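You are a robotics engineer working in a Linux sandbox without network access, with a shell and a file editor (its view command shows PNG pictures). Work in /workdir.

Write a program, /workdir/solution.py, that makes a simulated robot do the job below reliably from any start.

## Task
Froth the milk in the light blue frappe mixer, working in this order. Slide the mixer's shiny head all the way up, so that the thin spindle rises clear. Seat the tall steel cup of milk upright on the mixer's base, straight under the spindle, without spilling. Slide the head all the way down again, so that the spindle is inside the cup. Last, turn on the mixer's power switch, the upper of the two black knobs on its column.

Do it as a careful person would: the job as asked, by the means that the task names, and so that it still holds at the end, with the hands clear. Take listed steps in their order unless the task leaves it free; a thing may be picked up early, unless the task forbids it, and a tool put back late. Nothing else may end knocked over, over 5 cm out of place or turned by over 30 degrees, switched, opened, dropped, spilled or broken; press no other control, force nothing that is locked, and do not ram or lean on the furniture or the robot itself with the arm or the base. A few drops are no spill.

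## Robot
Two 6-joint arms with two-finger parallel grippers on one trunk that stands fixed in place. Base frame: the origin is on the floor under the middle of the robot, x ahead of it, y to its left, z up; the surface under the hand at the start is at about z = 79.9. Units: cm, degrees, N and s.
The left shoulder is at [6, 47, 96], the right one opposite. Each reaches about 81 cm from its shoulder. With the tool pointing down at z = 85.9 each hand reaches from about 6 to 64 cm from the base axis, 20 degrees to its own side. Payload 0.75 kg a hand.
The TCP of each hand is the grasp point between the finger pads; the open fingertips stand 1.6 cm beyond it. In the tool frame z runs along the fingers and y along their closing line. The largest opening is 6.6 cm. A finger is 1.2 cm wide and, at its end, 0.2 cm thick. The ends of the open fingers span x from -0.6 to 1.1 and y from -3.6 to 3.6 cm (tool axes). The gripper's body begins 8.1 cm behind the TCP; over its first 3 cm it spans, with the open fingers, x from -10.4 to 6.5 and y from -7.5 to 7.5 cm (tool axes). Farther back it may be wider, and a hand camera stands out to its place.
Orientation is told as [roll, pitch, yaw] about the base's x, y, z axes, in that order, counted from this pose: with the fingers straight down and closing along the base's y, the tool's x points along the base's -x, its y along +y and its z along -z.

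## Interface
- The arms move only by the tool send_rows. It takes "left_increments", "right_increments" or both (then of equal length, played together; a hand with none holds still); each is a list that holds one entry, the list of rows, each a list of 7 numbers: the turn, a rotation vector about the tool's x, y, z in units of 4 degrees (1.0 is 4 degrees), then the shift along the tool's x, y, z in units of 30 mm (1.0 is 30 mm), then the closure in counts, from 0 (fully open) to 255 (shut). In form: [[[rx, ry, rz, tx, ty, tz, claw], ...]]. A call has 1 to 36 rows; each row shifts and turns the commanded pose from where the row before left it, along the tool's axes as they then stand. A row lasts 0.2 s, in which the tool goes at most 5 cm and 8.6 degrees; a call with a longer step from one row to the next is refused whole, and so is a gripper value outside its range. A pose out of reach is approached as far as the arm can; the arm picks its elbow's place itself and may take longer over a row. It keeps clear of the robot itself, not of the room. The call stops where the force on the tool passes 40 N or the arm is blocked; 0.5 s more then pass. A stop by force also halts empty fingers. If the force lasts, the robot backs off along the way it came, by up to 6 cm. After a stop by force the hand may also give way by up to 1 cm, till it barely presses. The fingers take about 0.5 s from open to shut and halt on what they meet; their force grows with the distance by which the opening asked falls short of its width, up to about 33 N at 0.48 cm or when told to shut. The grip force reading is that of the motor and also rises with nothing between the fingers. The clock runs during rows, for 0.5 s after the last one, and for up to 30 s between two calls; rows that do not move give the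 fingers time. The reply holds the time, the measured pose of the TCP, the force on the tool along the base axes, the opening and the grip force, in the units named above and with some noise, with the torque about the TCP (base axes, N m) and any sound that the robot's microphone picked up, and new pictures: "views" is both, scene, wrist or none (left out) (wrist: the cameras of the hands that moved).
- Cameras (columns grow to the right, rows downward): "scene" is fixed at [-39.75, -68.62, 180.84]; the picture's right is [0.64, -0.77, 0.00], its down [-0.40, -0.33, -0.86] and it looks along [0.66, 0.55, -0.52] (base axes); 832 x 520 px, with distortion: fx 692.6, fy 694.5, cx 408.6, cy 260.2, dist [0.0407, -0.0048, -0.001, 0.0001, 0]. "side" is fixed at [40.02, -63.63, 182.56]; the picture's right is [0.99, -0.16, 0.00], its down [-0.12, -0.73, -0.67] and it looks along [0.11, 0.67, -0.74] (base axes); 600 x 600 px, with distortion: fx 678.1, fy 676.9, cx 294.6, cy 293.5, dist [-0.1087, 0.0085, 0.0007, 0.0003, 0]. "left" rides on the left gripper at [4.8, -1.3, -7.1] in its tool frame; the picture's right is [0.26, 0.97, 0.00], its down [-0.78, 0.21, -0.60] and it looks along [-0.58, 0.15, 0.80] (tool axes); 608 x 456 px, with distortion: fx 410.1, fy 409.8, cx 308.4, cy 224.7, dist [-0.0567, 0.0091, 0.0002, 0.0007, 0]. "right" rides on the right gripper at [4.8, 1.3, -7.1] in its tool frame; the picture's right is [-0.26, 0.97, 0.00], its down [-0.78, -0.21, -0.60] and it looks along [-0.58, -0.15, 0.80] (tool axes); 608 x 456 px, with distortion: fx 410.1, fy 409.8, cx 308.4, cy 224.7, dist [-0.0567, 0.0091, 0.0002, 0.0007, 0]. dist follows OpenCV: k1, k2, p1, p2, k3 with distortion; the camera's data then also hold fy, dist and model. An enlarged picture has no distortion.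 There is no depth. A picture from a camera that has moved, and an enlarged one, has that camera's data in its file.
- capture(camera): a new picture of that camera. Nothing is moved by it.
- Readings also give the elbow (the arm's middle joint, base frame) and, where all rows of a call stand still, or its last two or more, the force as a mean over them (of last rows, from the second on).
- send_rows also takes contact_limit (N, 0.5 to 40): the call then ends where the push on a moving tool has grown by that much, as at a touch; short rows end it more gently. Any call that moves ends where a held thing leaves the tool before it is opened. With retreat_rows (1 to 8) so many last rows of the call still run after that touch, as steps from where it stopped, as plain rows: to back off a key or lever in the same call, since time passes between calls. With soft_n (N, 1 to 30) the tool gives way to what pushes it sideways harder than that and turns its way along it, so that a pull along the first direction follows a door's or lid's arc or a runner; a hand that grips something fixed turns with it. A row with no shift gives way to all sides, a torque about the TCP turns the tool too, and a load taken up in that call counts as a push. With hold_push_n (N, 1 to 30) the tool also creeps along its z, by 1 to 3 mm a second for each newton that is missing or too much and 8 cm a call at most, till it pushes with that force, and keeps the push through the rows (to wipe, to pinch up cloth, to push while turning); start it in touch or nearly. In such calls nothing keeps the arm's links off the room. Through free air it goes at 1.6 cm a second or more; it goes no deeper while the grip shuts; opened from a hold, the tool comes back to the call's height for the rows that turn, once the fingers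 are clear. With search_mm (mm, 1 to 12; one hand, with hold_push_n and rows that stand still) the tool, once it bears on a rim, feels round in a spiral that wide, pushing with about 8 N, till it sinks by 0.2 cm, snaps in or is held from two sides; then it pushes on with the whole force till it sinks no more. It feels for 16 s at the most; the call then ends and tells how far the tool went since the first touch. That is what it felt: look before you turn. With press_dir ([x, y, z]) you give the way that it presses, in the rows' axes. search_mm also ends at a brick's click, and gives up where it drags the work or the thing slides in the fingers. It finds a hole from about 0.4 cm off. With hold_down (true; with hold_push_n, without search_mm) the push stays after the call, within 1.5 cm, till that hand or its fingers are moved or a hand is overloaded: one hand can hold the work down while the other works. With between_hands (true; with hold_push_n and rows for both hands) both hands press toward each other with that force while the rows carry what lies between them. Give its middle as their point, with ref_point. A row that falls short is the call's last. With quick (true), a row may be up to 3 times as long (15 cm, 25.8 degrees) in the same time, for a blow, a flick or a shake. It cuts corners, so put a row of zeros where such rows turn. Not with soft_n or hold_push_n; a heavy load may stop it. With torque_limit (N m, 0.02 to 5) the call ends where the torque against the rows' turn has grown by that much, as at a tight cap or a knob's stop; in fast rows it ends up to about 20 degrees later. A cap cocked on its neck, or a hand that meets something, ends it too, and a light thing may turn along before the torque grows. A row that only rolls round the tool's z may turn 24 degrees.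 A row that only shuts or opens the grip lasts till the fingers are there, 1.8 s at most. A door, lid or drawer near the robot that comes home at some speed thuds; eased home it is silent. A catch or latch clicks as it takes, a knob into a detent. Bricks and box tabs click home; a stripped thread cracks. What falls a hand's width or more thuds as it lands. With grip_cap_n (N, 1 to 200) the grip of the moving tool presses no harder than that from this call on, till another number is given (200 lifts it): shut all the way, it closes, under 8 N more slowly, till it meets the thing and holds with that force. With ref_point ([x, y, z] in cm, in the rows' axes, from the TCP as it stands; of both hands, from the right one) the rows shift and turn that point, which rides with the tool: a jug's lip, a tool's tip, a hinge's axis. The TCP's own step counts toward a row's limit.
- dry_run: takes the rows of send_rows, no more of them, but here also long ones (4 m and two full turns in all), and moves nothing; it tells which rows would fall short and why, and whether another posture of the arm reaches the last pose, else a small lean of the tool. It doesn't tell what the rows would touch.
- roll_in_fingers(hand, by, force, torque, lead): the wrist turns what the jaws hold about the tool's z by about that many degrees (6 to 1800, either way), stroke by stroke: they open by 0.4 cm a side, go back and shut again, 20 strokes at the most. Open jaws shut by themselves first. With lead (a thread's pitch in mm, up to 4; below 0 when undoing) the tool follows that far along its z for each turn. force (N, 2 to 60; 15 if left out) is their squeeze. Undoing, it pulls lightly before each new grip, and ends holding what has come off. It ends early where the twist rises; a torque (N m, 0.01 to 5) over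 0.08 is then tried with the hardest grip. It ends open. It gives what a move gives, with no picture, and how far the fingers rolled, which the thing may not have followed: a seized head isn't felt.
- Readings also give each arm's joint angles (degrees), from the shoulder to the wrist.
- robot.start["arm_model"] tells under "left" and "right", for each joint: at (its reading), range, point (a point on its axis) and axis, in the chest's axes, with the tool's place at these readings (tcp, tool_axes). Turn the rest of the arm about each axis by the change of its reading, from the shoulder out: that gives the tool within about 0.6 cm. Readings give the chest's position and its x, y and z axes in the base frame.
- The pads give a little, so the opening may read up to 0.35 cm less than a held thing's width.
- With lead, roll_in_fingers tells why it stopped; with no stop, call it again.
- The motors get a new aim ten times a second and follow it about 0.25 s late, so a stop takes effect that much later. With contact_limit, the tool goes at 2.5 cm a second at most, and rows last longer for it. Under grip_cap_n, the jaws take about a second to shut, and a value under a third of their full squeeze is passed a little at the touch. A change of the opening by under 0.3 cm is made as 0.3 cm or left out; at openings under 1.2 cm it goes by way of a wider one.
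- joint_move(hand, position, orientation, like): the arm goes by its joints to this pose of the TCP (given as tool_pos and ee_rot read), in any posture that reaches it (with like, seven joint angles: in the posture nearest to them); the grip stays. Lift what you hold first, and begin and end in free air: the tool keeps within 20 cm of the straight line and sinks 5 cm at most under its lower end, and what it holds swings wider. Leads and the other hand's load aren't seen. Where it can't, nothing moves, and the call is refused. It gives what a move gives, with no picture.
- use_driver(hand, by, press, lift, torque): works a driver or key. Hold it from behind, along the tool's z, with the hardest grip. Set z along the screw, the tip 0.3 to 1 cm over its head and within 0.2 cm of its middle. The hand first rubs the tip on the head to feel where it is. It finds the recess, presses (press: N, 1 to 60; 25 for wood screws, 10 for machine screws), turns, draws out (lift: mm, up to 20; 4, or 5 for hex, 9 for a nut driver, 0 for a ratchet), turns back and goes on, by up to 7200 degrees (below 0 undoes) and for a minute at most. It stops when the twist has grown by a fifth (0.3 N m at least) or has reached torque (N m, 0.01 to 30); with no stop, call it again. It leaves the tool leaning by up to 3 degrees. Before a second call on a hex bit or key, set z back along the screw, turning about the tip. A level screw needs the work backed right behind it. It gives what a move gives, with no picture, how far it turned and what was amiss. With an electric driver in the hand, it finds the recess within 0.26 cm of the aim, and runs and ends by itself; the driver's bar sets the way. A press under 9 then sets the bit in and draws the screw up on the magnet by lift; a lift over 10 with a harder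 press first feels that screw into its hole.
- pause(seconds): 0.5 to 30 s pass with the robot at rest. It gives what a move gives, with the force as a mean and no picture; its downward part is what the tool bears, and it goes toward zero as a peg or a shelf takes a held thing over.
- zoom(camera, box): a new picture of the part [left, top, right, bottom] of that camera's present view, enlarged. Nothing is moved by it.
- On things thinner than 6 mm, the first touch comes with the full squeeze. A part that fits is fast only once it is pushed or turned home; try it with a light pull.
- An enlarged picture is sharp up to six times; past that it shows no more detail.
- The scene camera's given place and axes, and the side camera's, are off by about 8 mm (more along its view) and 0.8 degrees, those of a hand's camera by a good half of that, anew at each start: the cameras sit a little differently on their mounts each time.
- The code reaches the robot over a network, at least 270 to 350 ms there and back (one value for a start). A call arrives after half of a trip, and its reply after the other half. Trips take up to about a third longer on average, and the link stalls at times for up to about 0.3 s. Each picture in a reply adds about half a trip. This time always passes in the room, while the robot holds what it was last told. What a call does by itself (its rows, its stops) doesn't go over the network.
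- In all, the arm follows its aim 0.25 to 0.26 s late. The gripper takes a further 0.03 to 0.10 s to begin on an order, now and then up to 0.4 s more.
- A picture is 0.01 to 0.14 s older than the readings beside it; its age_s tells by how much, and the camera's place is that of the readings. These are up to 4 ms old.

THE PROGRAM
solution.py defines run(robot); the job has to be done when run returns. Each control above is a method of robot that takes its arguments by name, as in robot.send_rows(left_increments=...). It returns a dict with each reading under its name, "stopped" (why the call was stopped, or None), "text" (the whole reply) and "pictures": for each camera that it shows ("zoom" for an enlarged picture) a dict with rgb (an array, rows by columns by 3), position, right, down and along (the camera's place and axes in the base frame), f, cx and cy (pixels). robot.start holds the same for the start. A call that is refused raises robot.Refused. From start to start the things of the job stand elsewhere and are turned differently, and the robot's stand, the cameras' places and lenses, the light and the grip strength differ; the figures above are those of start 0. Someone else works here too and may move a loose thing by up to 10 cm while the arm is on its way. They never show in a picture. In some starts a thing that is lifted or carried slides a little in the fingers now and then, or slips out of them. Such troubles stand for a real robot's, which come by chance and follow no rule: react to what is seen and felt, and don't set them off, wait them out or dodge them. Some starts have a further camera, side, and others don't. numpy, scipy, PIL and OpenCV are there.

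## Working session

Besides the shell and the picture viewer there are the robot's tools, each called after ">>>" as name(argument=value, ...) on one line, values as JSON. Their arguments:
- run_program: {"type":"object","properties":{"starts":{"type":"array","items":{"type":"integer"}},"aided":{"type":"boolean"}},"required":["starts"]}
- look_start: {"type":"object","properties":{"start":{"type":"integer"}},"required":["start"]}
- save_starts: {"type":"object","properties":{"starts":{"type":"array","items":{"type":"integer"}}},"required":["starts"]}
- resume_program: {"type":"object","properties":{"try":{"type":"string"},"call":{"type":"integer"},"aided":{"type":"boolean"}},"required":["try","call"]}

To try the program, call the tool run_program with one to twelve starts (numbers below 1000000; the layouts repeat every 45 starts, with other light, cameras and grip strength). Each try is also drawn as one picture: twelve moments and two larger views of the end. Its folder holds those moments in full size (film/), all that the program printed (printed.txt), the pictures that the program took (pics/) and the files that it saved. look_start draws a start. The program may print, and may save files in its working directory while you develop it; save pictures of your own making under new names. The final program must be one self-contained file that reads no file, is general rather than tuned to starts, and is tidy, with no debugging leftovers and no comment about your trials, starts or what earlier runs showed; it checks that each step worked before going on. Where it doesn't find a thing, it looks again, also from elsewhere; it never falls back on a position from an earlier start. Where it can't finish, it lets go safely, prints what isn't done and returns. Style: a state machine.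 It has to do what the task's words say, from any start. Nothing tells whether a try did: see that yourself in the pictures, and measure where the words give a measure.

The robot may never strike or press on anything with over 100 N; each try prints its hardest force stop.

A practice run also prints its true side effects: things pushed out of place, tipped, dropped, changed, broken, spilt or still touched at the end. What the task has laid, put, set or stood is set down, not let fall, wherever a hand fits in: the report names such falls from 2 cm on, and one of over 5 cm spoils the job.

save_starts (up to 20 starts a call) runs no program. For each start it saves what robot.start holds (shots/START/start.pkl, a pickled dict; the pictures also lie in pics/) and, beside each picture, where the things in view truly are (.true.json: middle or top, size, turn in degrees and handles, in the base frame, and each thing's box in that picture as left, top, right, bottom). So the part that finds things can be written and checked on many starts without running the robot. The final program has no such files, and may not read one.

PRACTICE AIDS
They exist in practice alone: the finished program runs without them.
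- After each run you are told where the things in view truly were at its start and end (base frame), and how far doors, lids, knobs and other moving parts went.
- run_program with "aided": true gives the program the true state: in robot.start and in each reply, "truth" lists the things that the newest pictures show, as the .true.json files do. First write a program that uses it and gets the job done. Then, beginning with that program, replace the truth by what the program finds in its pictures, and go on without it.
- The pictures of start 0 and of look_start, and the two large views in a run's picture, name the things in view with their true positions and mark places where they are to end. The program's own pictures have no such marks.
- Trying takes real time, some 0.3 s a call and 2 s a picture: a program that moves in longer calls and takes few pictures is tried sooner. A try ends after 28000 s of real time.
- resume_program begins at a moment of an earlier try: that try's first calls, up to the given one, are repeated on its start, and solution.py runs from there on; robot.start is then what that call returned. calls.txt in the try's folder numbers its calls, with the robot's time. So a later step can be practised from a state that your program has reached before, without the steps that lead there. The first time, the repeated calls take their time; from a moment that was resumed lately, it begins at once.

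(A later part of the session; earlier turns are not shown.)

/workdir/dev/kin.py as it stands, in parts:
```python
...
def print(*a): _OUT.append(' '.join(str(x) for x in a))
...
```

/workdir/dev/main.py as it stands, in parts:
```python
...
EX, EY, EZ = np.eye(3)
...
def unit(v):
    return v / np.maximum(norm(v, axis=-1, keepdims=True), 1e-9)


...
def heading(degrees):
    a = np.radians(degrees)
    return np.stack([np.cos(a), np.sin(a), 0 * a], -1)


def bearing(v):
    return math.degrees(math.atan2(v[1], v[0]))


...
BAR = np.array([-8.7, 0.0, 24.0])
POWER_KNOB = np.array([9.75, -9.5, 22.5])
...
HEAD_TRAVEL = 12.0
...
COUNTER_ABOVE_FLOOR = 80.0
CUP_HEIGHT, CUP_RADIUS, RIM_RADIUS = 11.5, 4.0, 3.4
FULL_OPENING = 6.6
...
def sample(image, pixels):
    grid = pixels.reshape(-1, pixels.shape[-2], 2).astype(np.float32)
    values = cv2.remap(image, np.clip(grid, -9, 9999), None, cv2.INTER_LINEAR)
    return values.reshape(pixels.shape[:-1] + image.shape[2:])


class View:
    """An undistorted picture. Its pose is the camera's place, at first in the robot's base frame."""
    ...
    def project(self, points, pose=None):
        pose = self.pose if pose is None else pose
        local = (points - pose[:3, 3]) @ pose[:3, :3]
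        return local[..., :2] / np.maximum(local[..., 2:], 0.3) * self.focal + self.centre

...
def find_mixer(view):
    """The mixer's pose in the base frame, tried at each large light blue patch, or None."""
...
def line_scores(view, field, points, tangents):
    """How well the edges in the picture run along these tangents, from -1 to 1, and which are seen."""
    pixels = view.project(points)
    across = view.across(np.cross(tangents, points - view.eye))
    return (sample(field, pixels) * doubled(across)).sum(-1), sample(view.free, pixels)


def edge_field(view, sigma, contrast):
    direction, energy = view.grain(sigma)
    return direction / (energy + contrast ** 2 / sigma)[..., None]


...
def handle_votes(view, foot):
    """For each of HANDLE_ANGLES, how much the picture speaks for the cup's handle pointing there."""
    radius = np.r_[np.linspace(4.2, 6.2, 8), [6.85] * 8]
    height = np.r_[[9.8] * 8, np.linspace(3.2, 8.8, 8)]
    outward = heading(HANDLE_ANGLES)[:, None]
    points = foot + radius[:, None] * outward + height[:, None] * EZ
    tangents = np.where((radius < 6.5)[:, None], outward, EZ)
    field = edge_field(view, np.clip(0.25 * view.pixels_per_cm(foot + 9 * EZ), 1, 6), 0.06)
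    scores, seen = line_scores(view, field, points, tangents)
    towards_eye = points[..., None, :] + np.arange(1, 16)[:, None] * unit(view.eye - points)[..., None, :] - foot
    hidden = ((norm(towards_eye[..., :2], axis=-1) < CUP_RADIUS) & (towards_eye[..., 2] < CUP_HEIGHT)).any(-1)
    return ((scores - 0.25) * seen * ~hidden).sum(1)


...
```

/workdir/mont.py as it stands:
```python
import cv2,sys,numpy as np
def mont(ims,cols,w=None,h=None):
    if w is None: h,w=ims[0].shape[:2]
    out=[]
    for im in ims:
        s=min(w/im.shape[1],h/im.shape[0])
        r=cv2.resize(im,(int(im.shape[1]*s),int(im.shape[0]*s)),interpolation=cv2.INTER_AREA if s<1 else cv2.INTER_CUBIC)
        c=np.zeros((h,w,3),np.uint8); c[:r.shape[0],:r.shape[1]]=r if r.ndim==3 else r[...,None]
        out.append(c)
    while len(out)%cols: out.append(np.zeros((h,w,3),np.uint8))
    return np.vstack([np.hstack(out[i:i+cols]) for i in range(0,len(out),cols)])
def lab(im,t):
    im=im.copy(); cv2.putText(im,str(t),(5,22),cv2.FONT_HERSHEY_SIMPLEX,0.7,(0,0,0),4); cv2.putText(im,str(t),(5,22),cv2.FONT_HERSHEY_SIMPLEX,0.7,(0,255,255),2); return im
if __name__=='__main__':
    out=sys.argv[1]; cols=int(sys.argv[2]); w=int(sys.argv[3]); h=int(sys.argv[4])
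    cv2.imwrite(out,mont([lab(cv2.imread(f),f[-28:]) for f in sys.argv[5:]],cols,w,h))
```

View /workdir/v/a.jpg

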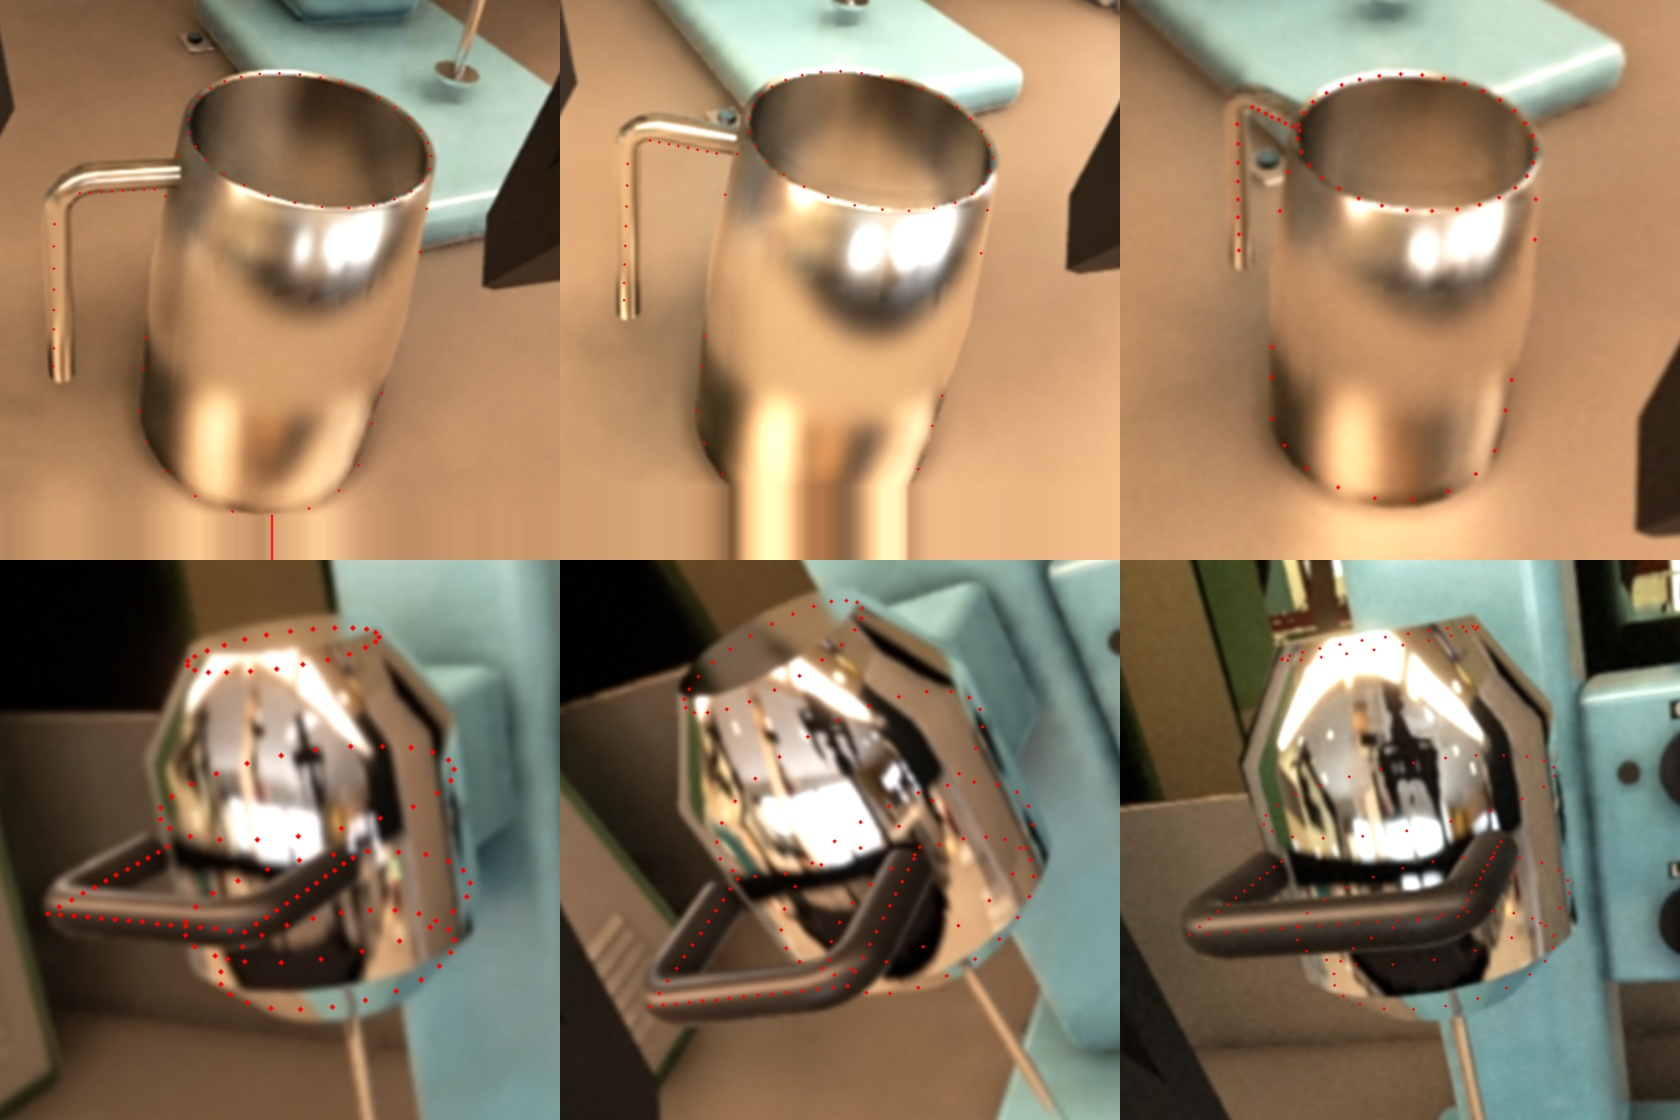

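```bash
cd /workdir; sed -i 's/11.5, 4.0, 3.4$/11.5, 4.0, 3.31/' src/b_shapes.py
sed -i 's/\[6.85\] \* 8/[6.8] * 8/; s/\[\[9.8\] \* 8, np.linspace(3.2, 8.8, 8)\]/[[10.2] * 8, np.linspace(3.2, 9.0, 8)]/; s/np.linspace(4.2, 6.2, 8)/np.linspace(4.0, 6.2, 8)/' src/c_vision.py
cat >> src/c_vision.py <<'E'
def head_lift(view):
    """How far the head stands above its lowest place, with a score up to 1."""
    corners = BAR + np.array([[4.5, -3.5, 0], [0, -3.5, 0], [0, 3.5, 0], [4.5, 3.5, 0]])
    core = np.vstack([np.linspace(a, b, n + 2)[1:-1] for a, b, n in zip(corners, corners[1:], (4, 8, 4))])
    along = np.repeat([EX, EY, EX], (4, 8, 4), 0)
    ring = bearing(view.eye) + np.linspace(-70, 70, 12)
    field = edge_field(view, 1.2, 0.04)
    dark = np.clip((150 - view.rgb.max(-1)) / 60, 0, 1)
    best = (0.0, 0.0)
    for lift in np.arange(-1, HEAD_TRAVEL + 1, 0.05):
        centre = core + EZ * lift
        side = 0.7 * unit(np.cross(along, centre - view.eye))
        scores, seen = line_scores(view, field, np.vstack([centre + side, centre - side, 5 * heading(ring) + EZ * (20 + lift)]),
                                   np.vstack([along, along, heading(ring + 90)]))
        score = (scores * seen).sum() / max(seen.sum(), 30) * sample(dark, view.project(centre)).mean()
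        best = max(best, (score, lift))
    return best


def knob_angle(view):
    """How far the power knob's white stripe is turned clockwise from upright, with its contrast."""
    angles = np.arange(-40, 131, 2)
    stripe = np.roll(heading(angles + 90), 1, -1)[:, None] * np.linspace(0.5, 1.3, 6)[:, None]
    shade = view.rgb.min(-1) * view.free
    best = (0.0, 0.0)
    for shift in itertools.product([-2.25], *[np.linspace(-0.2, 0.2, 5)] * 2):
        on, left, right = (sample(shade, view.project(POWER_KNOB + shift + stripe + k * unit(np.cross(EX, stripe))))
                           for k in (0, -0.3, 0.3))
        contrast = np.median(on - np.maximum(left, right), axis=1)
        best = max(best, (contrast.max(), angles[contrast.argmax()]))
    return best


E
cat src/[a-y]_*.py > dev/main.py
cat > t3.py <<'E'
import sys,pickle,time,os; sys.path.insert(0,'dev')
from main import *
from mont import *
views=pickle.load(open('/tmp/views.pkl','rb'))
mv=[x[2] for x in views if x[1]=='m']
print(' '.join('%.2f/%.1f'%head_lift(v) for v in mv[::2]))
print(' '.join('%d/%d'%knob_angle(v) for v in mv[::2]))
ims=[]
def boxes(v):
    im=np.clip(v.rgb[...,::-1],0,255).astype(np.uint8).copy()
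    for lo,hi in (([-12,-60,-3],[24,-26,39]),([-13,38,-3],[24,80,52])):
        b=np.array([lo,hi],float)
        for k,a,c in itertools.product(range(3),(0,1),(0,1)):
            p=np.linspace(*b,60); p[:,(k+1)%3]=b[a,(k+1)%3]; p[:,(k+2)%3]=b[c,(k+2)%3]
            for u in v.project(p): cv2.circle(im,tuple(int(x) for x in np.clip(u,-99,9999)),1,(255,0,255),-1)
    return im
for s in (0,39,33):
    v=View(pickle.load(open(f'shots/{s}/start.pkl','rb'))['pictures']['scene']); v.pose=inv(find_mixer(v))@v.pose; ims.append(boxes(v))
ims+=[boxes(mv[i])[::-1,::-1] for i in (40,33,53)]
cv2.imwrite('v/a.jpg',mont(ims,3,660,440))
E
python3 t3.py
```

```text
0.60/0.1 0.60/-0.1 0.51/-0.0 0.62/0.1 0.69/0.0 0.63/-0.1 0.61/-0.0 0.50/-0.8 0.44/-0.3 0.31/0.0 0.58/-0.0 0.57/0.0 0.62/-0.1 0.60/-0.1 0.43/-0.1 0.63/0.1 0.70/-0.1 0.70/-0.1 0.58/-0.1 0.50/-0.2 0.60/-0.0 0.63/-0.1 0.68/-0.1 0.57/-0.1 0.63/0.0 0.59/-0.0 0.67/-0.1 0.39/-0.2 0.70/-0.1 0.56/-0.0 0.61/0.0 0.49/-0.0 0.72/-0.0 0.56/0.0 0.60/0.0 0.69/0.1 0.59/0.0 0.60/-0.2 0.69/-0.2 0.48/0.0
113/0 132/0 119/-2 125/2 151/0 164/-4 154/-4 70/-20 0/102 19/28 121/-2 157/0 108/-2 127/-2 135/-2 161/2 118/0 6/78 25/120 28/26 152/4 122/0 137/0 73/-18 179/0 162/-2 170/2 128/-4 2/96 10/130 149/2 134/-2 160/0 127/-2 161/-2 136/4 152/-2 1/62 7/22 44/14
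```

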